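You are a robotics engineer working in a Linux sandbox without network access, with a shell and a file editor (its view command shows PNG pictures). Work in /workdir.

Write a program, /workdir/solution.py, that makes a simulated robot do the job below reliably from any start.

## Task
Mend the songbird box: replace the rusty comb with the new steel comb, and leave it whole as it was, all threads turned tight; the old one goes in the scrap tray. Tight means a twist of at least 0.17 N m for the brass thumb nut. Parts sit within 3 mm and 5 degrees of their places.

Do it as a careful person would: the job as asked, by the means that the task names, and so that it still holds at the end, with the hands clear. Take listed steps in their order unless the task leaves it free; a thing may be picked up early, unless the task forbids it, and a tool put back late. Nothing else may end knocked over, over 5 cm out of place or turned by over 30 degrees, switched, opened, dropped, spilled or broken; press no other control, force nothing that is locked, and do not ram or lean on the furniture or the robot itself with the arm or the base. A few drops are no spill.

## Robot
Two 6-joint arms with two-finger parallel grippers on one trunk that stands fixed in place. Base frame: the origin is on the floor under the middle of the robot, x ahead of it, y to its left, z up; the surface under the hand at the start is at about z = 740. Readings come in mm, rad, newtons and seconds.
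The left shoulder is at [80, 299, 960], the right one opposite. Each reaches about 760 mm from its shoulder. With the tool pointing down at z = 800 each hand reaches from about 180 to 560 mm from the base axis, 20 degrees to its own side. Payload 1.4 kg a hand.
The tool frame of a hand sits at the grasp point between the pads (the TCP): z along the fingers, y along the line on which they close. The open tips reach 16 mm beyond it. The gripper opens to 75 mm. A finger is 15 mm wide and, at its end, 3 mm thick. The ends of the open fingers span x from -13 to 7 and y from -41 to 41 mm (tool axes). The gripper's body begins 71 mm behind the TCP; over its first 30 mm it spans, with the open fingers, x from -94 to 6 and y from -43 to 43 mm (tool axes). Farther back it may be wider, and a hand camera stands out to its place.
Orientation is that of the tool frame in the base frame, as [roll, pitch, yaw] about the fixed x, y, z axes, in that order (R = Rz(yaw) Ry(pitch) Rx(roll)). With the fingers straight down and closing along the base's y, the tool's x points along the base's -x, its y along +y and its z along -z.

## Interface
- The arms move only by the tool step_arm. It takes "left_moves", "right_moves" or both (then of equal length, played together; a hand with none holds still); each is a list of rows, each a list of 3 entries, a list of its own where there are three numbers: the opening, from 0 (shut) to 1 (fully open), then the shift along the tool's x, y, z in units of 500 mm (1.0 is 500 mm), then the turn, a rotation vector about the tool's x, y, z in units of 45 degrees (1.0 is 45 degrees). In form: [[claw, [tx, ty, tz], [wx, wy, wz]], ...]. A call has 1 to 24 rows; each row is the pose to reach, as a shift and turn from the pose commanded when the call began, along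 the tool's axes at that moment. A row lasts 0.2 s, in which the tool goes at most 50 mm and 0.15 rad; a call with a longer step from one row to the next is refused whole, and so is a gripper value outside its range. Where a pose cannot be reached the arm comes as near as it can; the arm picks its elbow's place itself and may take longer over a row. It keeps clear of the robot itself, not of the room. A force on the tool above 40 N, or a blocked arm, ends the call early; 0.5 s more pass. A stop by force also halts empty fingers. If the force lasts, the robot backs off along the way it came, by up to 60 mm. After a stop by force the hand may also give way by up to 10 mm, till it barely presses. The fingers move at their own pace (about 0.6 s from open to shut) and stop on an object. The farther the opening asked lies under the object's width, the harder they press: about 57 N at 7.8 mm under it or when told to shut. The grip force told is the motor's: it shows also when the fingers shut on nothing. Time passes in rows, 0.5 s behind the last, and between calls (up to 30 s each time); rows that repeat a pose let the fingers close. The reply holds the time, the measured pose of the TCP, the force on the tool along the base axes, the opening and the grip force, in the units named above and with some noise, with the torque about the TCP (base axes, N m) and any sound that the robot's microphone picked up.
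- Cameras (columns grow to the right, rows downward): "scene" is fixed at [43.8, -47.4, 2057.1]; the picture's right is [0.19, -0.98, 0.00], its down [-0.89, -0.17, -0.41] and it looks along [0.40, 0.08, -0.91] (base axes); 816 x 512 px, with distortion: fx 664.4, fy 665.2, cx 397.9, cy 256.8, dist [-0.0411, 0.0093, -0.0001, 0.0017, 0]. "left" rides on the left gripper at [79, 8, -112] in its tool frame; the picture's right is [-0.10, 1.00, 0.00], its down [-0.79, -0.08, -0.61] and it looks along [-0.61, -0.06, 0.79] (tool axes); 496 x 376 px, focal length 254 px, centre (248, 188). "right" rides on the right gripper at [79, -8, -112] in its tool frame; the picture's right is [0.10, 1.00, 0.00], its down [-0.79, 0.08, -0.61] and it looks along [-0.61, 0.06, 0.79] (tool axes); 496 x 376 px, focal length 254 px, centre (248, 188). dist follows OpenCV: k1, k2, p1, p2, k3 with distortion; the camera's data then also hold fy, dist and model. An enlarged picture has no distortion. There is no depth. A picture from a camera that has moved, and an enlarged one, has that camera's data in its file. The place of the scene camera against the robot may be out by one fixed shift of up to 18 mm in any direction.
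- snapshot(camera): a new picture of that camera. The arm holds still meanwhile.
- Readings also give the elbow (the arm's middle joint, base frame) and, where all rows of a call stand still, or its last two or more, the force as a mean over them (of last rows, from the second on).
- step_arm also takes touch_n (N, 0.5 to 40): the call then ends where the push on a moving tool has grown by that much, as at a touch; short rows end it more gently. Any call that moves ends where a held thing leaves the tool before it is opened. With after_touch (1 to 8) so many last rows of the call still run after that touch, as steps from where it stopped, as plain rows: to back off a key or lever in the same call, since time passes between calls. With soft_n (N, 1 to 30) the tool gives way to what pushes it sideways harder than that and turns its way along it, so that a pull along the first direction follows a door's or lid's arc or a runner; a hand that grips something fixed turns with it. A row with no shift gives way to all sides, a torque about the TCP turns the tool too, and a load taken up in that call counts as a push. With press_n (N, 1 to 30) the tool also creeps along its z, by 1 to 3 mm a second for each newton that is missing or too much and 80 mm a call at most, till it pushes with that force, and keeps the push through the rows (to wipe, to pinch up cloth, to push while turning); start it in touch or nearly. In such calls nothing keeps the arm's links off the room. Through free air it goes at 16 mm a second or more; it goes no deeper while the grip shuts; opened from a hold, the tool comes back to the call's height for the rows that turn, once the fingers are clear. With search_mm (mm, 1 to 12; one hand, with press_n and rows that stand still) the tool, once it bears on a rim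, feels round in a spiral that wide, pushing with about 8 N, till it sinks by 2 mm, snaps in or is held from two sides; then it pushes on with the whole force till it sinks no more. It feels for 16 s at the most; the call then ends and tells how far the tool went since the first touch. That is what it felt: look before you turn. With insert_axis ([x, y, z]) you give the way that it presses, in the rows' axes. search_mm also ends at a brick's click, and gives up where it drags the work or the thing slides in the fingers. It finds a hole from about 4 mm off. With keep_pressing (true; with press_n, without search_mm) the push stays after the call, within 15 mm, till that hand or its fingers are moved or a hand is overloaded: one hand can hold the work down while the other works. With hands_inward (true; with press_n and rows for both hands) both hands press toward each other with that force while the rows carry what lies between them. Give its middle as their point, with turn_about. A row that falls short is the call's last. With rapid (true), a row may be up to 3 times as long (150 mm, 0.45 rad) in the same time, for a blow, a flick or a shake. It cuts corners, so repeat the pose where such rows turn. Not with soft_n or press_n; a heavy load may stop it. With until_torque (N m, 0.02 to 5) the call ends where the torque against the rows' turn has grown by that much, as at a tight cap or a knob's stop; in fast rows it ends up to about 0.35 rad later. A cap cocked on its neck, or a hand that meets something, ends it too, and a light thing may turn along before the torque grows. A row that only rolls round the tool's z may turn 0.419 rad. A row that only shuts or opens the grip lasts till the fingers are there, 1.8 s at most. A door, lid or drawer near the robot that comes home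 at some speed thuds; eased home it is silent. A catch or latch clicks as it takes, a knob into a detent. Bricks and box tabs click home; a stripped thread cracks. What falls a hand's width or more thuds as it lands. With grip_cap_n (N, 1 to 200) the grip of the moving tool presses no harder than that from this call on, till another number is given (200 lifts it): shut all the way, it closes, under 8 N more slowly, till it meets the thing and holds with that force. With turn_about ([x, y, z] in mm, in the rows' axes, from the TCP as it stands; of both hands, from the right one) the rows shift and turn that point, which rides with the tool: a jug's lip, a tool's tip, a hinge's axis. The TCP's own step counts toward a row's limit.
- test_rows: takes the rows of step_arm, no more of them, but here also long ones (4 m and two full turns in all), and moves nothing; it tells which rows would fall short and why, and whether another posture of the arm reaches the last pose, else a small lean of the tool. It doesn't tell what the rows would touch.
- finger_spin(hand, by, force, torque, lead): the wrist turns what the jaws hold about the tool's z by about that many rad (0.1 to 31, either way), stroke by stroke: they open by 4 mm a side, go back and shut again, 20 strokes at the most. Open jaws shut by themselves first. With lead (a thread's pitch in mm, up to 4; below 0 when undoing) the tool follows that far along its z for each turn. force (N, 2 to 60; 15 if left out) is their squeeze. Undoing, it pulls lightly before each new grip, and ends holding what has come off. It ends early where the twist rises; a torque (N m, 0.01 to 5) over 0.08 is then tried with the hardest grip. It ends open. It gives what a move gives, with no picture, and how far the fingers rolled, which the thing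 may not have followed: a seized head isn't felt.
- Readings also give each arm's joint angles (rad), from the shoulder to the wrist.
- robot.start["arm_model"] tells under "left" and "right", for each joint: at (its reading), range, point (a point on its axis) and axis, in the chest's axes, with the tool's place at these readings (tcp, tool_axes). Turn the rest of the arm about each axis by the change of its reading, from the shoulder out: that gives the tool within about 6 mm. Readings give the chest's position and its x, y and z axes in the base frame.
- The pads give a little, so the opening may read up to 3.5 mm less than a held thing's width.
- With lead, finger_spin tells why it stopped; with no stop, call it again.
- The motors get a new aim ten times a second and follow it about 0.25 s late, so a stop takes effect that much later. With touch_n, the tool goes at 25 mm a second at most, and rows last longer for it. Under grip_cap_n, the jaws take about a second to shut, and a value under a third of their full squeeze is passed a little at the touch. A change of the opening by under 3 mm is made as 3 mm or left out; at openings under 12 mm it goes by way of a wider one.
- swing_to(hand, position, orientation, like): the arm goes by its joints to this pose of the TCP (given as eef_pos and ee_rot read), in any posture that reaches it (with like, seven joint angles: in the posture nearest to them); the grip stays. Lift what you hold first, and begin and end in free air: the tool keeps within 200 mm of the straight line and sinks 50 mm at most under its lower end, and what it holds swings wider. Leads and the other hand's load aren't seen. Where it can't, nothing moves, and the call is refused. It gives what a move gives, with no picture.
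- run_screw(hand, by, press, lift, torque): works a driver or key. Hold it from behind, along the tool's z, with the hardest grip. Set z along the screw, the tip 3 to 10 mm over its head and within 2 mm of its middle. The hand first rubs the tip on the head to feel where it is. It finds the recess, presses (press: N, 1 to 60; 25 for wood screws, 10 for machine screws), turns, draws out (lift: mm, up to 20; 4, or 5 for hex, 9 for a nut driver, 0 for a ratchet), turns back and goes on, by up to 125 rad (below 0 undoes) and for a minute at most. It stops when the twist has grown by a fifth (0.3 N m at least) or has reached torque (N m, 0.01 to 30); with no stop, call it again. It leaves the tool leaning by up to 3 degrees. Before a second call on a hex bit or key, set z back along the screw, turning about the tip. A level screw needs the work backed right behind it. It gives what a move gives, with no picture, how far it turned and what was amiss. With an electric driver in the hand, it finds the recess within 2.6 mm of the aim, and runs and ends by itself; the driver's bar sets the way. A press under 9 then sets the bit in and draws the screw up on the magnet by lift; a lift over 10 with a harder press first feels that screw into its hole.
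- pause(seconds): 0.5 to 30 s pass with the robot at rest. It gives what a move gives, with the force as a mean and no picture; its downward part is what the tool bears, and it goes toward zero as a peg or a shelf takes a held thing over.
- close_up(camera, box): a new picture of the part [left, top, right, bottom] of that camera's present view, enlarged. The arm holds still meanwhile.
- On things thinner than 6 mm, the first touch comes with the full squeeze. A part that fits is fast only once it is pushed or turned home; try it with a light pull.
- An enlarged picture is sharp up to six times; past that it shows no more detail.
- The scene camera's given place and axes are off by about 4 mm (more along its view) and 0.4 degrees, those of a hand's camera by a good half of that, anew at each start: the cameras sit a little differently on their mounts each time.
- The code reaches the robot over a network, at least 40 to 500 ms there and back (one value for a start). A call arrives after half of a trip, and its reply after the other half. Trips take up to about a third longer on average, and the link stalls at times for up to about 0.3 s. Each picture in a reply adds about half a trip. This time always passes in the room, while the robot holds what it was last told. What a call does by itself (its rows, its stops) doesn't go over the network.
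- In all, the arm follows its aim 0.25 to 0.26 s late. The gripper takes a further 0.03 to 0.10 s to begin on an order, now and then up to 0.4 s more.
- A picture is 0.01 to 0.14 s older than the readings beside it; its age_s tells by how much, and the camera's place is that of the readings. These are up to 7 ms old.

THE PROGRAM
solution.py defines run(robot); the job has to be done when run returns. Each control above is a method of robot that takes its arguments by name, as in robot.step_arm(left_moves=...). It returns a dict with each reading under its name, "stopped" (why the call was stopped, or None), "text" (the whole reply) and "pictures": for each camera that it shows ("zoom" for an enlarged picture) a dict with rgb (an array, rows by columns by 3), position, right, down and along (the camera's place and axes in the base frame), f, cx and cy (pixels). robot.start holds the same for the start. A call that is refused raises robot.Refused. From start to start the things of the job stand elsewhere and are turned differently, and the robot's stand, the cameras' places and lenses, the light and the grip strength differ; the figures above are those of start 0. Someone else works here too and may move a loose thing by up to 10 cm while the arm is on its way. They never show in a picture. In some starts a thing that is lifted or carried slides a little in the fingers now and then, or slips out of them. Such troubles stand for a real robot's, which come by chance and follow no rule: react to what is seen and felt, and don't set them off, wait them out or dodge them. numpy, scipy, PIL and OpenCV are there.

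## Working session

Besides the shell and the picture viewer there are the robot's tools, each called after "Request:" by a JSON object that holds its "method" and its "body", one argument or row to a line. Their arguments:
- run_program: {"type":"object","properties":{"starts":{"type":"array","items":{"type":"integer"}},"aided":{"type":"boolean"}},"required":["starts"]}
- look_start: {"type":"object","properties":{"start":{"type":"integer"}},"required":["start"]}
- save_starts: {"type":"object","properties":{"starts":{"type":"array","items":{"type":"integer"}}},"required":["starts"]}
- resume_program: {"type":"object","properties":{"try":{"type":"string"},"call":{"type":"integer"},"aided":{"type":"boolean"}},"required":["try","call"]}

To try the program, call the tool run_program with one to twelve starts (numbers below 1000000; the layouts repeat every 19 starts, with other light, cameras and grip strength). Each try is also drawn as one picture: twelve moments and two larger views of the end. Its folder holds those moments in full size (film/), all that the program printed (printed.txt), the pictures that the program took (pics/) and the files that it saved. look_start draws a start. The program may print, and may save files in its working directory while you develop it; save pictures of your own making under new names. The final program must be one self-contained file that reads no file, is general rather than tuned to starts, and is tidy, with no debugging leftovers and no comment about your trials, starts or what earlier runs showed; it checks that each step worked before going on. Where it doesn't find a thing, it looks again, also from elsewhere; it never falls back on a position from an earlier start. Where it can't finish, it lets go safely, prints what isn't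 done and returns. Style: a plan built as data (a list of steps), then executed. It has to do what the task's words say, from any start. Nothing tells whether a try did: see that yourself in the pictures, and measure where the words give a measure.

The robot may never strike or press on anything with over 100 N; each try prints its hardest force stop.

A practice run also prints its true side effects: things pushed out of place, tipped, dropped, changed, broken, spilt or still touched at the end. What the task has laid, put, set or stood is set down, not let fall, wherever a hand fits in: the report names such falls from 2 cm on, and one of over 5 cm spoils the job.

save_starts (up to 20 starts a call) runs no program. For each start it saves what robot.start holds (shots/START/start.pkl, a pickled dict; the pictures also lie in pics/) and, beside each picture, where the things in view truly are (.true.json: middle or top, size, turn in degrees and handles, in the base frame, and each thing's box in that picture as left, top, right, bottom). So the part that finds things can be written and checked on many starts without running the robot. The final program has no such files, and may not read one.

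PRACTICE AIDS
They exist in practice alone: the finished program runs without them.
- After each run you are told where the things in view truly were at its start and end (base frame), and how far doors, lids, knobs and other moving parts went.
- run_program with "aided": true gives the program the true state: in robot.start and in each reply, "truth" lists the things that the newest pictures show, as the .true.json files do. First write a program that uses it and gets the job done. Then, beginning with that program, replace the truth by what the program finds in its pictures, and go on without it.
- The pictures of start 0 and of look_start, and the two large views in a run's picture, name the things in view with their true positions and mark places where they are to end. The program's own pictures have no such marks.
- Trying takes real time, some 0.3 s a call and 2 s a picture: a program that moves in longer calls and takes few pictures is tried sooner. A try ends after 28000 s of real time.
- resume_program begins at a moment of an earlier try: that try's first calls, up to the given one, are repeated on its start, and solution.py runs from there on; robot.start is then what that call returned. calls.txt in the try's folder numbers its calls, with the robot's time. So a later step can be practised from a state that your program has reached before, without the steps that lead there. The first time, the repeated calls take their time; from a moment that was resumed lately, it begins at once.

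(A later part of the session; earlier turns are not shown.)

```bash
cd /workdir && cat src/e_bench.py src/f_look.py
```

```text
# ---------------------------------------------------------------- moving among the things

NEAR_EDGE = 200.0
REACH = 690.0
STAND = Thing([Block((-200, -420, TABLE - 50), (175, 420, TABLE + 130)), Drum(60, 300, TABLE, 1030, 60)], 360)


def box_points(low, high, step=16):
    grid = np.meshgrid(*[np.linspace(a, b, int((b - a) / step) + 1 + (b > a)) for a, b in zip(low, high)])
    return np.stack(grid, axis=-1).reshape(-1, 3)


BODY = np.vstack([box_points((-100, -49, -190), (11, 49, -66), 28), box_points((-100, -49, -52), (11, 49, -52), 12),
                  box_points((7, -24, -150), (97, 40, -96), 20), box_points((111, -24, -150), (111, 40, -112), 20)])
HEEL = [(-32, -16), (-42, -25), (-50, -31), (-58, -36), (-68, -40), (-78, -43), (-88, -45), (-99, -47)]


def hand_points(width):
    """Points that fill the fingers and, with some room to spare, their heels, the hand's body and its camera."""
    finger = [(x, y, z) for z in [*np.linspace(15.4, -9, 9), -15, -22, -30, -40, -50]
              for x in np.linspace(6, np.interp(-z, (-15.4, 7, 30, 50), (-5, -23, -36, -48)), 6)
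              for y in (0, np.interp(-z, (-15.4, 12, 50), (2.6, 8, 25)))]
    finger += [(x, share * -z, z) for x, z in HEEL for share in (0, 0.28, 0.56)]
    return np.vstack([BODY, *[np.add(finger, [0, width / 2, 0]) * [1, side, 1] for side in (-1, 1)]])


def facing(hand):
    """The heading of a hand, as tool takes it."""
    return np.arctan2(-hand[0, 1], hand[1, 1]) / DEG


class Bench:
    """What is where, and how the left hand gets about between it all.

    Each thing is seated on the box, lying by itself, held or lost.
    """

    def __init__(self, robot):
        self.robot, self.arm = robot, Arm(robot, "left")
        self.calibration, self.places = self.arm.calibration, self.arm.calibration.places
        self.shoulder = self.arm.kinematics.points[0, :2]
        self.seated = {name: part.seat for name, part in PARTS.items() if name != "steel comb"}
        self.lying, self.lost = set(), {}
        self.held, self.hold, self.pinch = None, None, None
        self.shunned, self.outlines = [], {}

    def where(self, name):
        return self.places["box"] @ self.seated[name] if name in self.seated else self.places[name]

    def known(self):
        return self.lying | set(self.seated if "box" in self.lying else ())

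    def lose(self, name, point):
        self.lying.discard(name)
        self.seated.pop(name, None)
        self.lost[name] = point

    def over_box(self, point, margin=0.0):
        return "box" in self.lying and np.all(
            np.abs(apply(inv(self.places["box"]), point)[:2]) < THINGS["box"].high[:2] + margin)

    def box_levels(self):
        """The heights at which something that has fallen onto the box may lie."""
        return [94] if "cover" in self.seated else [30, 44, 58]

    def ceiling(self):
        """The height that the hand keeps above while a thing is lost."""
        tops = [self.box_levels()[-1] + THINGS[name].high[2] + 25 for name, last in self.lost.items()
                if last is not None and self.over_box(last, 40)]
        return TABLE + (max([135] + tops) if self.lost else 0)

    def bearing(self, point):
        return np.arctan2(*(point[:2] - self.shoulder)[::-1]) / DEG

    def gap(self, points, ignore=()):
        """The least distance from the points to the things and to the robot's own stand."""
        return min([STAND.gap(pose(), points)]
                   + [THINGS[name].gap(self.where(name), points) for name in self.known() - set(ignore)])

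    def cloud(self, hands, width):
        """Points that fill the hand at each of these poses."""
        if round(width) not in self.outlines:
            self.outlines[round(width)] = hand_points(width)
        return np.vstack([apply(hand, self.outlines[round(width)]) for hand in hands])

    def clearance(self, hands):
        """The least gap between the hand, with what it holds, at these poses and the table or the things on it."""
        points = self.cloud(hands, self.arm.opening)
        if self.held:
            load = box_points(PARTS[self.held].low, PARTS[self.held].high)
            points = np.vstack([points, *[apply(hand @ self.hold, load) for hand in hands]])
        return min(self.gap(points), points[:, 2].min() - TABLE)

    def off_stand(self, hand):
        """The pose, moved ahead till the hand is well clear of the robot's own stand."""
        while STAND.gap(pose(), self.cloud([hand], self.arm.opening)) < 30:
            hand = pose(8 * X) @ hand
        return hand

    def travel(self, goal):
        """Goes to a pose in free air, over whatever stands between; a long way leads over any loose part."""
        arm, kinematics = self.arm, self.arm.kinematics
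        ends, least = [arm.T, goal], self.ceiling()
        if np.linalg.norm(ends[0][:2, 3] - goal[:2, 3]) > 80:
            tops = [PARTS[name].span(self.places[name])[1] for name in self.lying & set(PARTS)]
            least = max(least, max(tops, default=TABLE) + 30 + (PARTS[self.held].grip if self.held else 0))
        for height in np.linspace(max(min(T[2, 3] for T in ends), least), TABLE + 335, 18):
            tops = [arm.as_read(raised(T, max(0, height - T[2, 3]))) for T in ends]
            first, last = (kinematics.inverse(T, bend=0.6)[0] for T in tops)
            joints = np.linspace(first, last, int(np.abs((last - first) * [2, 2, 2, 1, 1, 1]).max() / 0.12) + 2)
            path = [self.off_stand(kinematics.forward(q)[0]) for q in joints]
            if self.clearance([T @ self.calibration.error(q) for T, q in zip(path, joints)]) > 22:
                break
        arm.glide(path + [arm.as_read(goal)], pace=40)
        self.check()

    def check(self):
        """Raises where the last move lost what the hand held or was stopped."""
        arm, name = self.arm, self.held
        if name and arm.stopped:
            arm.send([arm.aim] * 3)
            arm.stopped = arm.stopped or "a move was cut short"
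        if name and abs(arm.width - self.pinch.width) > 4:
            self.held = None
            self.lose(name, (arm.T @ self.hold)[:3, 3])
            raise Trouble(f"the {name} slipped out of the fingers")
        if arm.stopped:
            raise Trouble(f"the arm was stopped: {arm.stopped}")


# ---------------------------------------------------------------- seeing and finding

OUTLOOKS = [(560, 220, 480), (580, 440, 380), (560, -10, 400), (560, 240, 340), (380, 440, 380), (380, 220, 380),
            (380, 0, 380), (420, 600, 380)]
SHIFTED = spread((9, 9, 0), (0, 0, 6))
FLAT, ASKEW = spread((12, 12, 0.3), (0.05, 0.05, 6)), spread(4.5, 8)
SURE, LIKELY = 0.52, 0.45  # merits of a fit to a thing that is sought
SHOWS = 0.3  # share of its edges that a thing shows where it is expected


class Lookout(Bench):
    def shape(self, name, without=None):
        """A thing's shape; the box's includes those of its parts that show."""
        if name != "box":
            return THINGS[name].shape
        outside = [n for n in self.seated if n in ("cover", "dome") or n == "bird" and "dome" not in self.seated]
        names, shape = (outside, BASE + POST) if "cover" in self.seated else (self.seated, BASE + POST + WORKS)
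        return shape + [piece for n in names if n != without for piece in placed(PARTS[n].shape, self.seated[n])]

    def pictures(self, name, focus=None, radius=55):
        """Views of a thing: a close-up of a small one; of a large one the whole picture and a close-up of focus."""
        arm, thing = self.arm, THINGS[name]
        T, cov, _ = self.calibration.expect(name, arm.q, arm.reading)
        if thing.radius < 60:
            return [arm.close_up(apply(T, thing.middle), thing.radius + 6 + 2 * np.sqrt(cov[0, 0] + cov[1, 1]))]
        return [arm.view()] + ([] if focus is None else [arm.close_up(apply(T, focus), radius)])

    def screens(self, name):
        """What may hide a thing from the hand's camera, as shapes with their poses in the hand's frame."""
        found = [(PARTS[self.held].shape, self.hold)] if self.held else []
        if name in PARTS:
            eye, middle = (self.arm.T @ self.arm.mount)[:3, 3], apply(self.places[name], PARTS[name].middle)
            found += [(self.shape(other), inv(self.arm.T) @ self.places[other]) for other in self.lying - {name, "tray"}
                      if THINGS[other].gap(self.places[other], line(eye, middle, 10)[0]) < PARTS[name].radius]
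        return found

    def sight(self, name, views, without=None):
        """Lays a thing's shape onto the views and, if it fits, corrects its place and the hand's."""
        arm = self.arm
        T, cov, H = self.calibration.expect(name, arm.q, arm.reading)
        others = self.screens(name)
        if without:
            others.append((PARTS[without].shape, T @ self.seated[without]))
        fit = Fit(views, self.shape(name, without), T, cov, others)
        if fit.share < 0.56:
            shifted = Fit(views, fit.shape, T, cov + SHIFTED, others)
            if shifted.share > max(0.5, fit.share + 0.1) and shifted.count > 0.6 * fit.count:
                self.calibration.loosen(name, SHIFTED)
                fit = shifted
        fit.good = fit.share > SHOWS and fit.count > 40
        if fit.good:
            self.calibration.learn(fit, H)
        return fit

    def expect_at_place(self, name, views):
        """Measures a thing, unless it is hidden; raises if it is gone."""
        fit = self.sight(name, views)
        if fit.count > 120 and not fit.good:
            self.lose(name, self.places[name][:3, 3])
            raise Trouble(f"the {name} is not where it was")

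    def look_at(self, name):
        """Looks at a thing where it is, on the box or off it."""
        if name in self.seated:
            self.expect_at_place("box", self.pictures("box", apply(self.seated[name], (0, 0, PARTS[name].grip))))
        else:
            self.expect_at_place(name, self.pictures(name))

    def inspect(self, views=None):
        """Measures how the held part sits in the fingers, which it may have slid in."""
        arm, part = self.arm, PARTS[self.held]
        views = views or [arm.view() if part.radius > 60 else arm.close_up(apply(self.hold, part.middle), part.radius + 8)]
        carry = adjoint(inv(self.hold) @ pose((0, 0, 10)))
        roll = spread(0, (0, 0, 4 if self.held == "bird" else 0))
        fit, slid, far = (Fit(views, part.shape, self.hold, carry @ cov @ carry.T + roll) for cov in (
            spread((0.8, 0.5, 0.8), 0.35), spread((3, 1, 3), (1.5, 5, 1.5)), spread((6, 1, 6), (2, 15, 2))))
        for other in (slid, far):
            if other.score > fit.score + 0.1 * other.count:
                fit = other
        if fit.share > SHOWS:
            self.hold = fit.T
        return fit

    def learn_camera(self):
        """Finds where the hand's camera sits from the outline of the fingers."""
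        arm = self.arm
        arm.set_opening(45)
        views = [arm.view(bare=True), arm.view([160, 120, 336, 253], bare=True)]
        fit = Fit(views[:1], finger_outline(arm.width), np.eye(4), spread(2.5, 0.2))
        fit = Fit(views, finger_outline(arm.width), fit.T, spread(1.5, 0.2))
        if fit.share < 0.45:
            raise Trouble("the hand's camera does not show the fingers")
        arm.mount = inv(fit.T) @ arm.mount
        return fit

    def view_from(self, target, distance, turn=0.0, pitch=20.0):
        """Goes where the camera shows the target clear of the fingers, as nearly as asked as the arm can."""
        options = [(abs(p - pitch) + abs(d - distance) / 5 + abs(t - turn) / 2, p, d, t) for p in range(0, 46, 5)
                   for d in distance * np.array([0.8, 1, 1.2, 1.5]) for t in {turn, turn / 2, 0}]
        for _, p, d, t in sorted(options):
            axes = tool((0, 0, 0), self.bearing(target) + t, p)[:3, :3]
            hand = pose(target - axes @ (d * np.array([-0.36, -0.06, 0.93]) + [79, 8, -112]), axes)
            if hand[0, 3] < 600 and -130 < hand[1, 3] < 700 and hand[2, 3] > self.ceiling() \
                    and self.arm.room(hand) > 0.05 and self.clearance([hand]) > 30:
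                self.travel(hand)
                return True
        return False

    def scan(self, name, view, centre, on_box, tiles):
        """Scored poses of a thing that lies round centre, on the table or on the box, by the edges in the view."""
        thing, shape, back, tile = THINGS[name], self.shape(name), inv(self.arm.T), 130
        rests = thing.rests[:1] if self.lost[name] is None else thing.rests
        heights = self.box_levels() if on_box else [6 * (name == "steel comb")]
        for index, height, rest in itertools.product(np.ndindex(tiles, tiles), heights, rests):
            middle = np.r_[centre[:2] + (np.array(index) - (tiles - 1) / 2) * tile, TABLE + height]
            scale = np.linalg.norm(apply(back, middle) - view.mount[:3, 3]) / view.f
            slack = max(thing.radius / 16, 1.3 * scale)
            steps = np.arange(-tile / 2, tile / 2, 1.4 * slack)
            spots = middle + np.stack(np.meshgrid(steps, steps, [0]), axis=-1).reshape(-1, 3)
            spots = spots[view.shows(view.pixels(apply(back, spots))) & (spots[:, 0] > NEAR_EDGE - 30)
                          & (np.linalg.norm(spots[:, :2] - self.shoulder, axis=1) < REACH)]
            period = thing.symmetry if abs(rest[2, 2]) > 0.9 else 360
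            turns = int(period * DEG * thing.radius / (2 * slack)) + 1 if len(spots) else 0
            for yaw in np.linspace(-period / 2, period / 2, turns, endpoint=False):
                T = level(*spots.mean(axis=0), yaw) @ rest
                marks = Marks(view, shape, back @ T, (), 2 * slack / scale, whole=True)
                value = marks.likeness(back @ T, (spots - spots.mean(axis=0)) @ T[:3, :3], round(2 * slack / scale) / 2)
                yield value.max(), level(*spots[value.argmax()], yaw) @ rest

    def guesses(self, name, view, centre, on_box, tiles, count):
        """The likeliest poses from a scan: at different places or, within one tile, also differently turned."""
        thing, found = THINGS[name], []
        for _, T in sorted(self.scan(name, view, centre, on_box, tiles), key=lambda row: -row[0]):
            apart = [(np.linalg.norm(apply(T, thing.middle) - apply(other, thing.middle)),
                      np.linalg.norm(rotvec(inv(T) @ other)) / DEG) for other in found]
            if len(found) < count and all(way > 40 if tiles > 1 else way > thing.radius / 4 or turn > 25 for way, turn in apart):
                found.append(T)
        return found

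    def masked_view(self):
        """A picture in which the box and the parts whose places are known are blanked out."""
        back = inv(self.arm.T)
        hidden = [apply(back @ self.where(name), box_points(*solid.bounds, 999))
                  for name in self.known() - {"tray"} for solid in THINGS[name].bulk]
        if self.held:
            hidden.append(apply(self.hold, box_points(PARTS[self.held].low, PARTS[self.held].high, 999)))
        view = self.arm.view()
        view.blank([corners for corners in hidden if apply(inv(view.mount), corners)[:, 2].min() > 30])
        return view

    def plausible(self, name, T):
        """Whether a part at T would rest on the table or the box, and not be one of the others."""
        part = PARTS[name]
        lowest, middle = part.span(T)[0] - TABLE, apply(T, part.middle)
        if self.over_box(middle):
            rests = self.box_levels()[0] - 12 < lowest < self.box_levels()[-1] + 25
        else:
            rests = -7 < lowest < 14 and part.tilt(T) < 30
        return rests and all(
            np.linalg.norm(apply(self.where(other), PARTS[other].middle) - middle) > 0.6 * min(part.radius, PARTS[other].radius)
            for other in self.known() & set(PARTS))

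    def identify(self, name, guess):
        """The best fit of a thing about the guess, in a close-up, or None.

        It lies flat on the table and the right way up, unless the picture clearly shows otherwise.
        """
        arm, thing, fits = self.arm, THINGS[name], []
        middle = apply(guess, thing.middle)
        on_box, seen = name in PARTS and self.over_box(middle), apply(inv(arm.T), middle)
        view = arm.close_up(seen, 1.2 * thing.radius + 25)
        coarse = view.reduced(max(1, int(thing.radius / 28 * view.f / np.linalg.norm(seen - view.mount[:3, 3]))))
        hypotheses = [(guess, ASKEW)] * (name in PARTS)
        for T in self.guesses(name, coarse, middle, on_box, 1, 4 if self.lost[name] is None else 8):
            tip = adjoint(pose(axes=T[:3, :3].T))
            hypotheses += [(raised(T, TABLE - thing.span(T)[0]), tip @ FLAT @ tip.T)] * (not on_box)
            hypotheses += [(T, ASKEW)] * (name in PARTS)
        for T, cov in hypotheses:
            self.calibration.place(name, T, cov)
            fit = Fit([view], self.shape(name), *self.calibration.expect(name, arm.q, arm.reading)[:2], self.screens(name))
            oddness = max(0.0, 4 * thing.off_colour(fit) - 0.25) + max(0.0, thing.tilt(arm.T @ fit.T) - 12) / 100 * (not on_box)
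            fit.supposed, fit.merit = (T, cov), fit.merit / thing.clarity - oddness
            fit.weight = fit.evidence() * (0.85 if cov is ASKEW else 1) * (0.93 if lean(T) > 1 else 1)
            log("    guess", cov is not ASKEW, txt(T), "->", txt(arm.T @ fit.T), f"{fit.merit:.2f} {fit.weight:.0f}", fit.count) #dev
            if name not in PARTS or self.plausible(name, arm.T @ fit.T):
                fits.append(fit)
        if not fits:
            return None
        merit = max(fit.merit for fit in fits)
        best = max((fit for fit in fits if fit.merit > merit - 0.15), key=lambda fit: fit.weight)
        best.merit = merit
        return best

    def second_look(self, name, T):
        """Goes nearer to what may be a lost thing, and to another side; gives the best fit there, if any."""
        middle, last = apply(T, THINGS[name].middle), self.lost.pop(name)
        self.calibration.place(name, T, ASKEW)
        self.lying.add(name)
        try:
            there = self.view_from(middle, 190 + 1.1 * THINGS[name].radius, turn=25 if middle[1] < self.shoulder[1] else -25)
        finally:
            self.lose(name, last)
        return self.identify(name, T) if there else None

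    def accept(self, name, fit, merit):
        """Notes a lost thing as found by this fit, if that has the merit."""
        if not fit or fit.merit < merit:
            return False
        self.calibration.place(name, *fit.supposed)
        if self.sight(name, fit.views).good:
            self.places[name] = raised(self.places[name], max(0.0, TABLE - THINGS[name].span(self.places[name])[0]))
            self.lying.add(name)
            del self.lost[name]
        return name in self.lying

    def outlooks(self, name, side):
        """Where to look for a thing, as (target, distance, turn): first where it was last or else on the given side."""
        last = self.lost[name]
        if last is None:
            order = sorted(OUTLOOKS, key=lambda outlook: (outlook[0] < 500, -side * outlook[1]))
        else:
            order = [(*last[:2] + 45 * unit(last[:2] - self.shoulder), 400),
                     *sorted(OUTLOOKS, key=lambda outlook: np.linalg.norm(last[:2] - outlook[:2]))]
        outlooks = [(np.array([x, y, TABLE]), distance, 0) for x, y, distance in order]
        if name in PARTS and last is not None and self.over_box(last, 60):
            top = apply(self.places["box"], self.box_levels()[-1] * UP)
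            at = 0 if self.over_box(last) else 1
            outlooks[at:at] = [(top, 320, turn) for turn in (-50, 50)]
        return outlooks

    def find(self, name, side=0):
        """Searches for a thing; a likely fit is taken only after a second look."""
        arm, doubts = self.arm, []
        self.lost.setdefault(name, None)
        if not self.held:
            arm.opening = 0
        for target, distance, turn in self.outlooks(name, side):
            on_box, fits = target[2] > TABLE, []
            if self.view_from(target, distance, turn, pitch=np.interp(target[0], (300, 560), (5, 25))):
                view = arm.close_up(apply(inv(arm.T), target), 130) if on_box else self.masked_view()
                for guess in self.guesses(name, view, target, on_box, 2 if on_box else 5, 6):
                    fits += filter(None, [self.identify(name, guess)])
                    if fits and fits[-1].merit > 0.6:
                        break
            best = max(fits, key=lambda fit: fit.merit, default=None)
            fit = best and best.merit > 0.36 and self.second_look(name, arm.T @ best.T)
            if self.accept(name, fit, SURE):
                return
            if fit and fit.merit > LIKELY - 0.05:
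                doubts.append((fit.merit, len(doubts), arm.T @ fit.T))
        if not doubts or not self.accept(name, self.second_look(name, max(doubts)[2]), LIKELY):
            raise Trouble(f"the {name} is nowhere to be seen")

    def survey_box(self):
        """Looks at the box from several sides, which also shows how the hand is off its readings."""
        for turn, pitch in ((-40, 15), (10, 35), (55, 20)):
            self.view_from(apply(self.places["box"], (0, 0, 70)), 325, turn, pitch)
            self.look_at("box")
```

```bash
cd /workdir && cat src/g_handle.py
```

```text
# ---------------------------------------------------------------- taking and setting down

PITCHES = (-30, -18, 0, 15, 30, 42, 48)


def most_upright(part, grasp):
    """The pose nearest to upright in which a hand at this grasp can set a part on the table."""
    slant, axis = 180 - lean(grasp), unit(np.cross(grasp[:3, 2], -UP) + 1e-9 * Y)
    for angle in np.arange(max(0, slant - 48), slant + 1, 2):
        rest = part.resting(rot(angle * DEG * axis))
        if apply(rest @ grasp, BODY)[:, 2].min() > 2:
            break
    return rest


class Handling(Lookout):
    def headroom(self, name, T, hand):
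        """How far the hand must rise from this pose for its tips to be over a part at T."""
        return PARTS[name].span(T)[1] - apply(hand, TIP * UP)[2] + 2

    def approach(self, name, grasp, pinch=None):
        """Brings the open fingers down round a part, looking at it on the way."""
        arm, self.pinch = self.arm, pinch or PARTS[name].pinches[0]
        above = self.headroom(name, self.where(name), self.where(name) @ grasp)
        arm.opening = self.pinch.width + 13
        self.travel(raised(self.where(name) @ grasp, above + 35))
        self.look_at(name)
        for height, pace in ((above + 4, 15), (0, 8)):
            goal = raised(self.where(name) @ grasp, height)
            arm.go(raised(goal, arm.T[2, 3] - goal[2, 3]), goal, pace=pace)
            self.check()
            self.look_at(name)
        arm.settle(self.where(name) @ grasp, within=1.2)
        self.check()

    def grip(self, name):
        """Shuts the fingers on a part, again and higher up where they catch what it sits on."""
        arm, width = self.arm, self.pinch.width
        arm.set_opening(0, grip_cap_n=PARTS[name].squeeze)
        for _ in range(2):
            if arm.width > width + 1.2:
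                arm.set_opening(arm.width + 8)
                arm.glide([raised(arm.aim, 2.5)], pace=2.5, rest=2)
                arm.set_opening(0)
        if abs(arm.width - width) > 2.5:
            self.lose(name, self.where(name)[:3, 3])
            raise Trouble(f"the fingers missed the {name}")
        self.check()

    def carry(self, name, hand):
        """Notes that the part, gripped with the hand at that pose, is squared up by the pads and goes with them."""
        hold = inv(hand) @ self.where(name)
        point, axis = apply(hold, self.pinch.point), self.pinch.axis
        across = unit(Y - hold[1, 2] * hold[:3, 2]) if axis is None else hold[:3, :3] @ axis
        square = turning(across, np.sign(across[1]) * Y)
        self.held, self.hold = name, pose(point * [1, 0, 1], square) @ pose(-point) @ hold
        self.seated.pop(name, None)
        self.lying.discard(name)

    def lift(self, name, height):
        """Grips a part and lifts it straight up; the pull grows by steps till the part comes."""
        arm = self.arm
        self.grip(name)
        start = arm.T
        for pull in range(12, 110, 8):
            arm.go(raised(start, pull), pace=4, rest=2)
            if arm.T[2, 3] - start[2, 3] > 7 or arm.stopped:
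                break
        else:
            arm.go(start, pace=8)
            raise Trouble(f"the {name} does not come off")
        self.carry(name, start)
        self.check()
        arm.go(raised(start, max(height, arm.T[2, 3] - start[2, 3])), pace=8)
        self.check()
        self.inspect()

    def take_off(self, name):
        part = PARTS[name]
        self.approach(name, part.grasp(part.yaw, part.pitch, along=part.along))
        self.lift(name, part.free + 15)

    def usable(self, hand, width, ignore=(), room=0.1, gap=8):
        """Whether the hand can go straight down to this pose, within its reach and clear of the things around."""
        hands = [raised(hand, height) for height in (0, 15, 45)]
        points = self.cloud(hands, width)
        return points[:, 2].min() > TABLE - 1 and self.gap(points, ignore) > gap \
            and all(self.arm.room(T) > room for T in hands[::2])

    def choose_grasp(self, name, ignore=()):
        """The most natural way to take a part that lies on the table, or None."""
        part, place = PARTS[name], self.where(name)
        bearing = self.bearing(place[:3, 3])
        turns = range(0, 360, 15) if part.symmetry == 0 else (0, 180)
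        keeps_turn = name in ("steel comb", "bird", "cover", "bar", "dome")
        options = [(3 * abs(bank) + 4 * abs(skew) + abs(pitch - part.pitch) + abs(along - part.along)
                    + (70 * (turn != 0) if keeps_turn else abs(wrap(heading(place) + turn - bearing)) / 5),
                    part.yaw + turn + skew, pitch, bank, along)
                   for turn in turns for pitch in {part.pitch, 0, 22, 30, 36, 42} for bank in (0, -8, 8, -16, 16)
                   for skew in ((0, -15, 15, -30, 30) if name in ("bird", "cover") else (0,))
                   for along in ({part.along, -20, 0} if name.endswith(("comb", "bar")) else (0,))]
        for room, gap in ((0.12, 8), (0.02, 2)):
            for _, yaw, pitch, bank, along in sorted(options):
                grasp = part.grasp(yaw, pitch, bank, along)
                if abs(wrap(heading(place) + yaw - bearing)) < 140 \
                        and self.usable(place @ grasp, part.width + 13, [name, *ignore], room, gap):
                    return grasp
        return None

    def righting_grasp(self, name):
        """The grasp and pinch for a part in any pose with which it can be stood up, or else laid better for that."""
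        part, place, options = PARTS[name], self.where(name), []
        for rank, pinch in enumerate(part.pinches):
            axes = [rot(a * DEG * UP) @ Y for a in range(0, 360, 15)] if pinch.axis is None else [pinch.axis, -pinch.axis]
            for (x, y, z), pitch, depth in itertools.product(axes @ place[:3, :3].T, PITCHES, (8, 12)):
                if abs(z) < 0.65:
                    bank = np.arcsin(z) / DEG
                    hand = pinching(apply(place, pinch.point), np.arctan2(-x, y) / DEG, pitch, bank, depth)
                    left = lean(most_upright(part, inv(place) @ hand))
                    ahead = place[:2, 2] @ level(0, 0, 0, facing(hand))[:2, 0]
                    turn = abs(wrap(facing(hand) - self.bearing(place[:3, 3])))
                    cost = (left / 2 if left < part.steady else left + 100 + 30 * ahead) \
                        + abs(bank) / 2 + abs(pitch - 15) / 8 + depth / 2 + turn / 30 + 2 * rank
                    options.append((cost, len(options), hand, pinch))
        for room, gap in ((0.08, 1.2), (0.02, 0.2)):
            for _, _, hand, pinch in sorted(options):
                if part.gap(place, self.cloud([hand], pinch.width + 3)) > 0 \
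                        and self.usable(hand, pinch.width + 13, (), room, gap):
                    return inv(place) @ hand, pinch
        self.lose(name, place[:3, 3])
        raise Trouble(f"the {name} lies where the fingers can't take it")

    def stand_up(self, name):
        """Brings a part that has fallen over or onto the box upright on the table, a quarter turn at a time."""
        for _ in range(5):
            if lean(self.where(name)) < 25 and not self.over_box(apply(self.where(name), PARTS[name].middle)):
                return
            self.approach(name, *self.righting_grasp(name))
            self.lift(name, 25)
            self.set_down(self.parking())
        raise Trouble(f"the {name} does not stand up")

    def pick_up(self, name):
        """Takes a part from the table; another one that is in the hand's way is first put elsewhere."""
        self.stand_up(name)
        grasp = self.choose_grasp(name)
        if grasp is None:
            for other in sorted(self.lying & set(PARTS) - {name, "rusty comb"}):
                if self.choose_grasp(name, [other]) is not None and self.choose_grasp(other) is not None:
                    self.shunned.append(self.where(other)[:3, 3])
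                    self.pick_up(other)
                    self.set_down(self.parking())
                    return self.pick_up(name)
            self.lose(name, self.where(name)[:3, 3])
            raise Trouble(f"the {name} lies out of reach")
        self.approach(name, grasp)
        self.lift(name, 25)

    def lower(self, goal, lag=5.0, most=25.0):
        """Lowers the held part to the goal and on till something bears it; tells by how much it ends above it."""
        arm, hand = self.arm, goal @ inv(self.hold)
        for depth in np.arange(lag + 2, most + 1, 5):
            arm.go(raised(hand, -depth), pace=4, rest=2)
            self.check()
            if arm.T[2, 3] - hand[2, 3] + depth > lag:
                break
        return arm.T[2, 3] - hand[2, 3]

    def let_go(self):
        """Eases off the push, opens and rises clear; gives the pose where the part was left."""
        arm, name = self.arm, self.held
        arm.glide([raised(arm.reading, -1)], pace=5)
        left = arm.T @ self.hold
        arm.set_opening(self.pinch.width + 11)
        self.held = None
        arm.go(raised(arm.T, self.headroom(name, left, arm.T) + 12), pace=8)
        return left

    def set_down(self, spot):
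        """Sets the held part down at a spot on a level surface, and sees how it lies there."""
        name = self.held
        self.travel(raised(spot, 25) @ inv(self.hold))
        self.inspect()
        self.arm.go(raised(spot, 8) @ inv(self.hold), pace=8, rest=0)
        if self.lower(spot) > 9:
            self.shunned.append(spot[:3, 3])
            raise Trouble(f"something is in the way of the {name}")
        left = self.let_go()
        flat = PARTS[name].span(spot)[0] < TABLE + 1
        if flat and lean(spot) > 10:
            self.lose(name, apply(left, PARTS[name].middle))
            return self.find(name)
        self.lying.add(name)
        self.calibration.place(name, level(*left[:2, 3], TABLE if flat else TABLE + TRAY_FLOOR, heading(left)),
                               spread((4, 4, 0.2), (0.1, 0.1, 3)) if flat else spread((4, 4, 1), (1, 1, 3)))
        self.look_at(name)

    def lanes(self):
        """Points that the hand will sweep where it has to work low: at the comb's seat, the tray and the new comb."""
        old, new = PARTS["rusty comb"], PARTS["steel comb"]
        grasp = old.grasp(0, old.pitch, along=old.along)
        hands = [self.places["box"] @ old.seat @ grasp]
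        if "rusty comb" in self.seated:
            hands += [self.tray_spot(inv(grasp)) @ grasp @ pose((0, side, 0)) for side in (-12, 12)]
        if "steel comb" in self.lying:
            place = self.places["steel comb"]
            hands += [place @ new.grasp(turn, 40) for turn in (0, 180)
                      if abs(wrap(heading(place) + turn - self.bearing(place[:3, 3]))) < 110]
        return self.cloud(hands, 30)

    def parking(self, wish=None):
        """A free spot for the held part, near the box and out of the hand's way; if it can, it allows the grasp wish.

        A part that can't be stood upright as it is held is laid with its top towards the hand that takes it next.
        """
        part, lanes, grasp = PARTS[self.held], self.lanes(), inv(self.hold)
        body, rest, options = box_points(part.low, part.high, 25), most_upright(part, grasp), []
        if lean(rest) > part.steady:
            wish = inv(rest) @ pinching(10 * UP, np.arctan2(*-rest[1::-1, 2]) / DEG, PITCHES[-1], 0, 8)
        hands = [grasp] + ([] if wish is None else [wish])
        for x, y, turn in itertools.product(range(270, 471, 25), range(-60, 571, 30), range(-90, 91, 30)):
            point = np.array([x, y, TABLE])
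            bearing = self.bearing(point)
            spot = level(*point, bearing + turn - facing(rest @ grasp)) @ rest
            turns = [abs(wrap(facing(spot @ hand) - bearing)) for hand in hands]
            if np.linalg.norm(point[:2] - self.shoulder) > 240 \
                    and all(np.linalg.norm(point - other) > 40 + part.radius for other in self.shunned):
                far = np.linalg.norm(point[:2] - self.places["box"][:2, 3]) + max(0, 340 - x)
                options.append((far + turns[0] + 1.5 * sum(turns[1:]), len(options), spot, turns))
        for count, margin in itertools.product(range(len(hands), 0, -1), (45, 25, 10)):
            for _, _, spot, turns in sorted(options):
                points = apply(spot, body)
                if max(turns[:count]) < 100 and points[:, 0].min() > NEAR_EDGE and self.gap(points) > margin \
                        and part.gap(spot, lanes) > margin * 0.6 \
                        and all(self.usable(raised(spot @ hand, 6 * (lean(rest) > 1)), self.pinch.width + 13, room=0.15,
                                            gap=margin * 0.6) for hand in hands[:count]):
                    return spot
        raise Trouble(f"there is no room to put the {self.held} down")

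    def tray_spot(self, hold):
        """The old comb's pose in the tray, its far end raised only if the hand can't reach otherwise."""
        part, middle = PARTS["rusty comb"], self.places["tray"][:3, 3]
        back = level(0, 0, 0, -facing(inv(hold))) @ pose((0, -part.middle[1], 0))
        heel = pose((part.low[0], 0, 0))
        for tilt, short, turn in itertools.product(range(0, 33, 4), (0, 10), (0, -15, 15, -30, 30)):
            spot = level(*middle[:2], TABLE + TRAY_FLOOR, self.bearing(middle) + turn) @ pose((-short, 0, 0)) \
                @ heel @ pose(axes=rot([0, -tilt * DEG, 0])) @ inv(heel) @ back
            if self.usable(spot @ inv(hold), part.width + 11, ["tray"], room=0.01):
                return spot
        raise Trouble("the tray is out of reach")
```

```bash
cd /workdir && cat src/h_fit.py src/y_plan.py
```

```text
# ---------------------------------------------------------------- fitting parts on the box

ASIDE = [(0, 0), (0, 0), (-1.2, 0), (1.2, 0), (0, -1.2), (0, 1.2), (0, 0), (-2.4, 0), (2.4, 0), (0, -2.4), (0, 2.4)]


class Fitting(Handling):
    def __init__(self, robot):
        super().__init__(robot)
        self.amiss = set()  # nuts that are on their studs the wrong way

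    def height_over(self, seat):
        return (inv(self.places["box"] @ seat) @ self.arm.T @ self.hold)[2, 3]

    def hand_over(self, seat, height):
        return raised(self.places["box"] @ seat, height) @ inv(self.hold)

    def seat_for_held(self, yaw=None):
        """The held part's seat; a round part's is turned so that the hand faces along yaw."""
        part = PARTS[self.held]
        turn = (part.yaw if yaw is None else yaw) - facing(inv(self.hold))
        return part.seat @ level(0, 0, 0, 0 if part.symmetry else turn)

    def held_handily(self):
        """Whether the held part can go on the box as it is gripped."""
        part, seat = PARTS[self.held], self.seat_for_held()
        hand = seat @ inv(self.hold)
        bank, pitch = np.arcsin(abs(hand[2, 1])) / DEG, np.arcsin(-hand[2, 0]) / DEG
        return abs(wrap(facing(hand) - part.yaw)) < 20 and bank < 10 and abs(pitch - part.pitch) < 12 \
            and all(self.arm.room(self.hand_over(seat, height)) > 0.05 for height in (0, part.free + 16))

    def line_up(self, seat):
        """Measures the box and the held part in the same pictures; the cover hides the box."""
        part = PARTS[self.held]
        if self.held == "cover":
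            self.inspect()
            return
        views = self.pictures("box", apply(seat, (0, 0, part.entry)), min(part.radius + 12, 60))
        self.inspect(views)
        self.expect_at_place("box", views)

    def peer_round(self, seat):
        """Measures the box from both sides of the held cover."""
        for side in (-1, 1):
            self.travel(self.hand_over(pose((-70, 175 * side, 0)) @ seat, PARTS["cover"].free))
            self.expect_at_place("box", [self.arm.view()])

    def feel_down(self, seat, depth):
        """Lowers the held part till it catches or is within depth of its seat; tells whether it got there."""
        part, height, last = PARTS[self.held], self.height_over(seat), np.inf
        while depth < height < last - 1:
            self.arm.go(self.hand_over(seat, min(height, part.entry) - 9), pace=2.5, rest=2)
            self.check()
            height, last = self.height_over(seat), height
            log(f"    height {height:.1f}") #dev
        return height <= depth

    def thread_on(self, seat, depth):
        """Brings the held part onto what takes it, to within depth of its seat; where it catches, it is tried aside."""
        arm, part = self.arm, PARTS[self.held]
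        if self.held == "cover":
            self.peer_round(seat)
        self.travel(self.hand_over(seat, part.free + 16))
        self.line_up(seat)
        for x, y in ASIDE:
            aim = pose((x, y, 0)) @ seat
            arm.go(self.hand_over(aim, part.entry + 6), pace=8)
            self.check()
            self.line_up(seat)
            arm.settle(self.hand_over(aim, part.entry + 3), within=0.6)
            log("    peck", x, y, (inv(self.places["box"]) @ arm.T @ self.hold)[:2, 3] - seat[:2, 3]) #dev
            if self.feel_down(aim, depth):
                return
        raise Trouble(f"the {self.held} does not go on")

    def snap_home(self, seat):
        """Pushes the held part ever harder till it is heard to take."""
        arm = self.arm
        for push in range(8, 125, 6):
            arm.go(self.hand_over(seat, -push), pace=3, rest=2)
            if re.search("snap|click", arm.text):
                return
            self.check()
            if arm.force[2] > 33:
                break
        arm.go(self.hand_over(seat, 0), pace=6)
        raise Trouble(f"the {self.held} does not click home")

    def gauge(self, name, cov, share=SHOWS):
        """Measures a part on the box; gives its pose beside its seat, or None if it doesn't show there."""
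        part, seat = PARTS[name], self.seated[name]
        views = self.pictures("box", apply(seat, part.middle), np.clip(part.radius + 12, 45, 60))
        box = self.sight("box", views, without=name)
        fit = Fit(views, part.shape, box.T @ seat, cov, [(self.shape("box", name), box.T)])
        log(f"    gauge {name} share {fit.share:.2f} n {fit.count}", as_nudge(inv(box.T @ seat) @ fit.T) / SIX) #dev
        return inv(box.T @ seat) @ fit.T if box.good and fit.share > share and fit.count > 40 else None

    def check_seat(self, name):
        """Sees that a part sits in its place, from a second side if it doesn't seem to."""
        part, seat = PARTS[name], self.seated[name]
        for turn in (None, -20, 35):
            if turn:
                self.view_from(apply(self.where(name), part.middle), 170 + 1.2 * part.radius, turn, 25)
            off = self.gauge(name, spread((1.2, 1.2, 2), (1, 1, 3)))
            if off is not None and np.linalg.norm(off[:3, 3]) < 2.5 and lean(off) < 2.5 \
                    and (abs(heading(off)) < 3.5 or not part.symmetry):
                return
        if off is None:
            self.lose(name, self.where(name)[:3, 3])
        else:
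            self.seated[name] = seat @ off
        raise Trouble(f"the {name} does not sit in its place")

    def seen_on_box(self, name):
        """Looks whether a part that was lost close to its seat is there, or has stuck on its way down."""
        part, last = PARTS[name], self.lost[name]
        seat = raised(part.seat, min(part.entry / 2, 5))
        if last is None or np.linalg.norm((self.places["box"] @ seat)[:2, 3] - last[:2]) > 40:
            return False
        self.seated[name] = seat
        self.view_from(apply(self.where(name), part.middle), 170 + 1.2 * part.radius, -20, 25)
        off = self.gauge(name, spread((1.5, 1.5, max(3, part.entry / 3)), (3, 3, 6)), share=0.45)
        if off is None:
            self.lose(name, last)
        else:
            self.seated[name] = seat @ off
            del self.lost[name]
        return off is not None

    # ------------------------------------------------------------ the nuts

    def nut_pose(self, name, yaw, rise=0.0):
        part = PARTS[name]
        return raised(self.places["box"] @ self.seated.get(name, part.seat) @ part.grasp(yaw, part.pitch), rise)

    def nut_height(self, name):
        return self.seated[name][2, 3] - PARTS[name].seat[2, 3]

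    def swing(self, name):
        """The widest range of headings through which the hand can turn a nut."""
        yaws = [yaw for yaw in range(-100, 91, 5) if self.arm.room(self.nut_pose(name, yaw)) > 0.13]
        if len(yaws) < 12:
            raise Trouble(f"the {name} is out of reach")
        return yaws[0], yaws[-1]

    def arc(self, name, start, end, step, rise=0.0):
        """The rows that turn the hand about a nut's axis; the last is repeated."""
        shares = [*np.linspace(0, 1, int(abs(end - start) / step) + 2)[1:], 1]
        return [self.arm.as_read(self.nut_pose(name, start + share * (end - start), rise * share)) for share in shares]

    def gauge_nut(self, name):
        """Corrects the height of a nut on its stud, as reckoned from its turns, by a picture."""
        off = self.gauge(name, spread((0.2, 0.2, 1.2), 0.1))
        if off is not None:
            self.seated[name] = raised(self.seated[name], off[2, 3])
        log(f"    nut height {self.nut_height(name):.2f}") #dev

    def reach_round(self, name, start):
        """Sets the open fingers round a nut, facing along start."""
        part = PARTS[name]
        self.approach(name, part.grasp(0, part.pitch))
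        for here, there in ((0, -start), (-start, start)) if start < 0 else ((0, start),):
            self.arm.send(self.arc(name, here, np.clip(there, *self.swing(name)), 20), rapid=True)
            self.gauge_nut(name)

    def swing_back(self, name, here, start):
        """Lets go of a nut and turns the hand back for the next stroke."""
        rows = [self.arm.as_read(self.nut_pose(name, here))] * 2 + self.arc(name, here, start, 24)
        self.arm.send(rows, [0] + [PARTS[name].width + 11] * (len(rows) - 1), rapid=True)
        self.check()

    def draw_off(self, name):
        """Pulls lightly at the gripped nut, and lifts it off its stud if it is free."""
        arm, low = self.arm, self.arm.T
        arm.go(raised(low, 13), pace=6, rest=2)
        if arm.T[2, 3] - low[2, 3] > 3.5:
            self.carry(name, low)
            arm.go(raised(low, 25), pace=8)
            self.check()
            self.inspect()
        return self.held == name

    def unscrew(self, name):
        """Turns a nut off stroke by stroke; near the thread's end it is tried with a pull after each."""
        arm, (start, end) = self.arm, self.swing(name)
        rise = THREAD_PITCH * (end - start) / 360
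        self.reach_round(name, start)
        for count in range(int((5 + max(0.0, LOOSE - self.nut_height(name))) / rise)):
            self.grip(name)
            yaw = end if count or self.nut_height(name) < LOOSE else start
            if yaw == end:
                arm.send(self.arc(name, start, end, 10, rise), rapid=True)
                self.check()
                self.seated[name] = raised(self.seated[name], rise)
            loose = self.nut_height(name) >= LOOSE or name in self.amiss
            if loose and self.draw_off(name):
                return
            self.swing_back(name, yaw, start)
            if loose or count % 3 == 0:
                self.gauge_nut(name)
        raise Trouble(f"the {name} does not come off")

    def start_nut(self):
        """Sets the held nut on its stud and gives it a first turn."""
        arm, name, part = self.arm, self.held, PARTS[self.held]
        end, start = self.swing(name)
        seat = self.seat_for_held(start)
        self.thread_on(seat, 7.5)
        self.lower(self.places["box"] @ raised(seat, 4.5))
        turn = [arm.as_read(self.hand_over(seat @ level(0, 0, 0, a), 0)) for a in np.linspace(0, end - start, 20)]
        arm.send(turn + turn[-1:], rapid=True, until_torque=0.25)
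        height, here = self.height_over(seat), facing(inv(self.places["box"]) @ arm.T)
        self.held, self.seated[name] = None, raised(part.seat, np.clip(height, 4, 5))
        self.swing_back(name, here, start)

    def wind(self, name, start, end):
        """One stroke down the thread, which ends early where the nut resists; gives the heading that it got to."""
        arm = self.arm
        self.grip(name)
        arm.send(self.arc(name, start, end, 10, THREAD_PITCH * (end - start) / 360), rapid=True, until_torque=0.2)
        yaw = facing(inv(self.places["box"]) @ arm.T)
        self.seated[name] = raised(self.seated[name], THREAD_PITCH * (yaw - start) / 360)
        return yaw

    def tighten(self, name, yaw, end, drag):
        """Twists a nut up step by step; gives the heading that it got to and the twist beyond the wrist's drag."""
        twist = 0.0
        while yaw > end + 4 and twist < TIGHT:
            yaw -= 6
            self.arm.glide([self.arm.as_read(self.nut_pose(name, yaw))], rest=3)
            self.check()
            twist = max(twist, self.arm.torque[2] - drag)
        return yaw, twist

    def run_down(self, name):
        """Turns a nut that is on its stud down till it is tight, or as tight as the pads can make it."""
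        arm, (end, start), drags, stalls = self.arm, self.swing(name), [0.05], 0
        for count in range(int(8 * 360 / THREAD_PITCH / (start - end))):
            if count % 3 == 0 or stalls:
                self.gauge_nut(name)
            yaw, twist = self.wind(name, start, end), 0.0
            if "torque" not in (arm.stopped or ""):
                drags.append(arm.torque[2])
            else:
                stalls += 1
                if self.nut_height(name) < DOWN:
                    yaw, twist = self.tighten(name, yaw, end, max(0.05, np.median(drags)))
            done = twist >= (TIGHT if stalls < 3 else TIGHT_ENOUGH)
            self.swing_back(name, yaw, yaw if done else start)
            if done:
                self.gauge_nut(name)
                if -SUNK < self.nut_height(name) < DOWN:
                    arm.go(raised(arm.T, 30), pace=8)
                    return
            if done or stalls > 4:
                break
        self.amiss.add(name)
        raise Trouble(f"the {name} does not come tight at its seat")


# ---------------------------------------------------------------- the job

class Job(Fitting):
    """The steps of the job. Each can be begun again from wherever a trouble left it."""

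    def get_ready(self):
        Arm(self.robot, "right").go(tool((280, -330, 1000)))
        self.arm.go(tool((300, 400, 1000)), tool((300, 420, 900), 50))
        self.learn_camera()
        self.arm.go(tool((300, 400, 1000)))

    def locate(self, name, side):
        if name not in self.lying:
            self.find(name, side)
        if name == "box":
            self.survey_box()

    def fetch(self, name):
        if name in self.lying:
            self.pick_up(name)
        elif name in self.seated:
            (self.unscrew if name.endswith("nut") else self.take_off)(name)

    def put_aside(self, name):
        self.fetch(name)
        self.set_down(self.parking())

    def in_tray(self, name):
        return name in self.lying and np.all(
            np.abs(apply(inv(self.places["tray"]) @ self.where(name), PARTS[name].middle)) < (35, 28, 17))

    def scrap(self, name):
        if self.in_tray(name):
            return
        self.fetch(name)
        self.view_from(self.places["tray"][:3, 3], 270, turn=25, pitch=28)
        self.look_at("tray")
        self.travel(raised(self.tray_spot(self.hold), 45) @ inv(self.hold))
        self.look_at("tray")
        self.set_down(self.tray_spot(self.hold))
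        if not self.in_tray(name):
            raise Trouble(f"the {name} is not in the tray")

    def fetch_to_fit(self, name):
        """Takes a part, and takes it anew from the table if the first grip doesn't suit the box."""
        part = PARTS[name]
        self.fetch(name)
        for _ in range(3):
            if not self.held_handily():
                self.set_down(self.parking(part.grasp(part.yaw, part.pitch)))
                self.pick_up(name)

    def put_on(self, name):
        self.fetch_to_fit(name)
        seat = self.seat_for_held()
        if name == "bird":
            self.thread_on(seat, 6)
            self.snap_home(seat)
        else:
            self.thread_on(seat, 2.8)
            height = self.lower(self.places["box"] @ seat)
            if name in ("cover", "dome"):
                self.arm.settle(self.hand_over(seat, height), within=0.7)
        self.let_go()
        self.seated[name] = seat
        self.check_seat(name)

    def screw_on(self, name):
        if name in self.amiss:
            self.put_aside(name)
            self.amiss.remove(name)
            self.lose(name, self.where(name)[:3, 3])
            self.find(name)
        if name in self.seated:
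            self.reach_round(name, self.swing(name)[1])
        else:
            self.fetch_to_fit(name)
            self.start_nut()
        self.run_down(name)

    def withdraw(self):
        self.travel(tool((300, 400, 1000)))

    def get_clear(self):
        """Brings the hand straight up out of whatever it was at, with what it holds or else open."""
        arm = self.arm
        if not self.held:
            arm.glide([arm.reading], pace=6)
            arm.set_opening(min(FULL_OPENING, max(arm.width, 17) + 11))
        rise = 15 + (PARTS[self.held].free if self.held else 45)
        if arm.T[2, 3] < TABLE + 260:
            arm.go(self.off_stand(raised(arm.T, rise)), pace=8)

    def recover(self, afresh):
        """Gets clear and finds what is lost; to begin afresh, it also puts down what it holds."""
        self.get_clear()
        for name in sorted(self.lost, key=list(THINGS).index):
            if name not in PARTS or not self.seen_on_box(name):
                self.find(name)
        if afresh and self.held:
            self.set_down(self.parking())

    def stand_down(self):
        """Puts down what the hand holds and takes the hand away."""
        for action in (self.get_clear, lambda: self.held and self.set_down(self.parking()), self.withdraw):
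            with contextlib.suppress(Trouble, self.robot.Refused):
                action()


PLAN = [
    ("get the arms and the hand's camera ready", Job.get_ready),
    *[(f"find the {name}", Job.locate, name, side) for name, side in (("box", 0), ("steel comb", 1), ("tray", -1))],
    *[(f"take the {name} off", Job.put_aside, name) for name in ("dome", "bird", "cover", "near nut", "far nut", "bar")],
    ("put the rusty comb in the scrap tray", Job.scrap, "rusty comb"),
    *[(f"put the {name} on", Job.put_on, name) for name in ("steel comb", "bar")],
    *[(f"turn the {name} on tight", Job.screw_on, name) for name in ("far nut", "near nut")],
    *[(f"put the {name} on", Job.put_on, name) for name in ("cover", "bird", "dome")],
    ("take the hand clear", Job.withdraw),
]
ATTEMPTS = 6


def attempt(job, text, action, *arguments):
    """Does one step, again after a trouble; tells whether it was done."""
    for count in range(ATTEMPTS):
        try:
            if count:
                job.recover(afresh=count > 1)
            action(job, *arguments)
            return True
        except (Trouble, job.robot.Refused) as trouble:
            print(f"{text}: {trouble}")
            log("!! TROUBLE", text, trouble) #dev
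    return False


def run(robot):
    job = Job(robot)
    for index, step in enumerate(PLAN):
        if not attempt(job, *step):
            job.stand_down()
            print("Not done:", "; ".join(text for text, *_ in PLAN[index:]))
            return
    print("The box is mended and whole, and the rusty comb lies in the scrap tray.")
```

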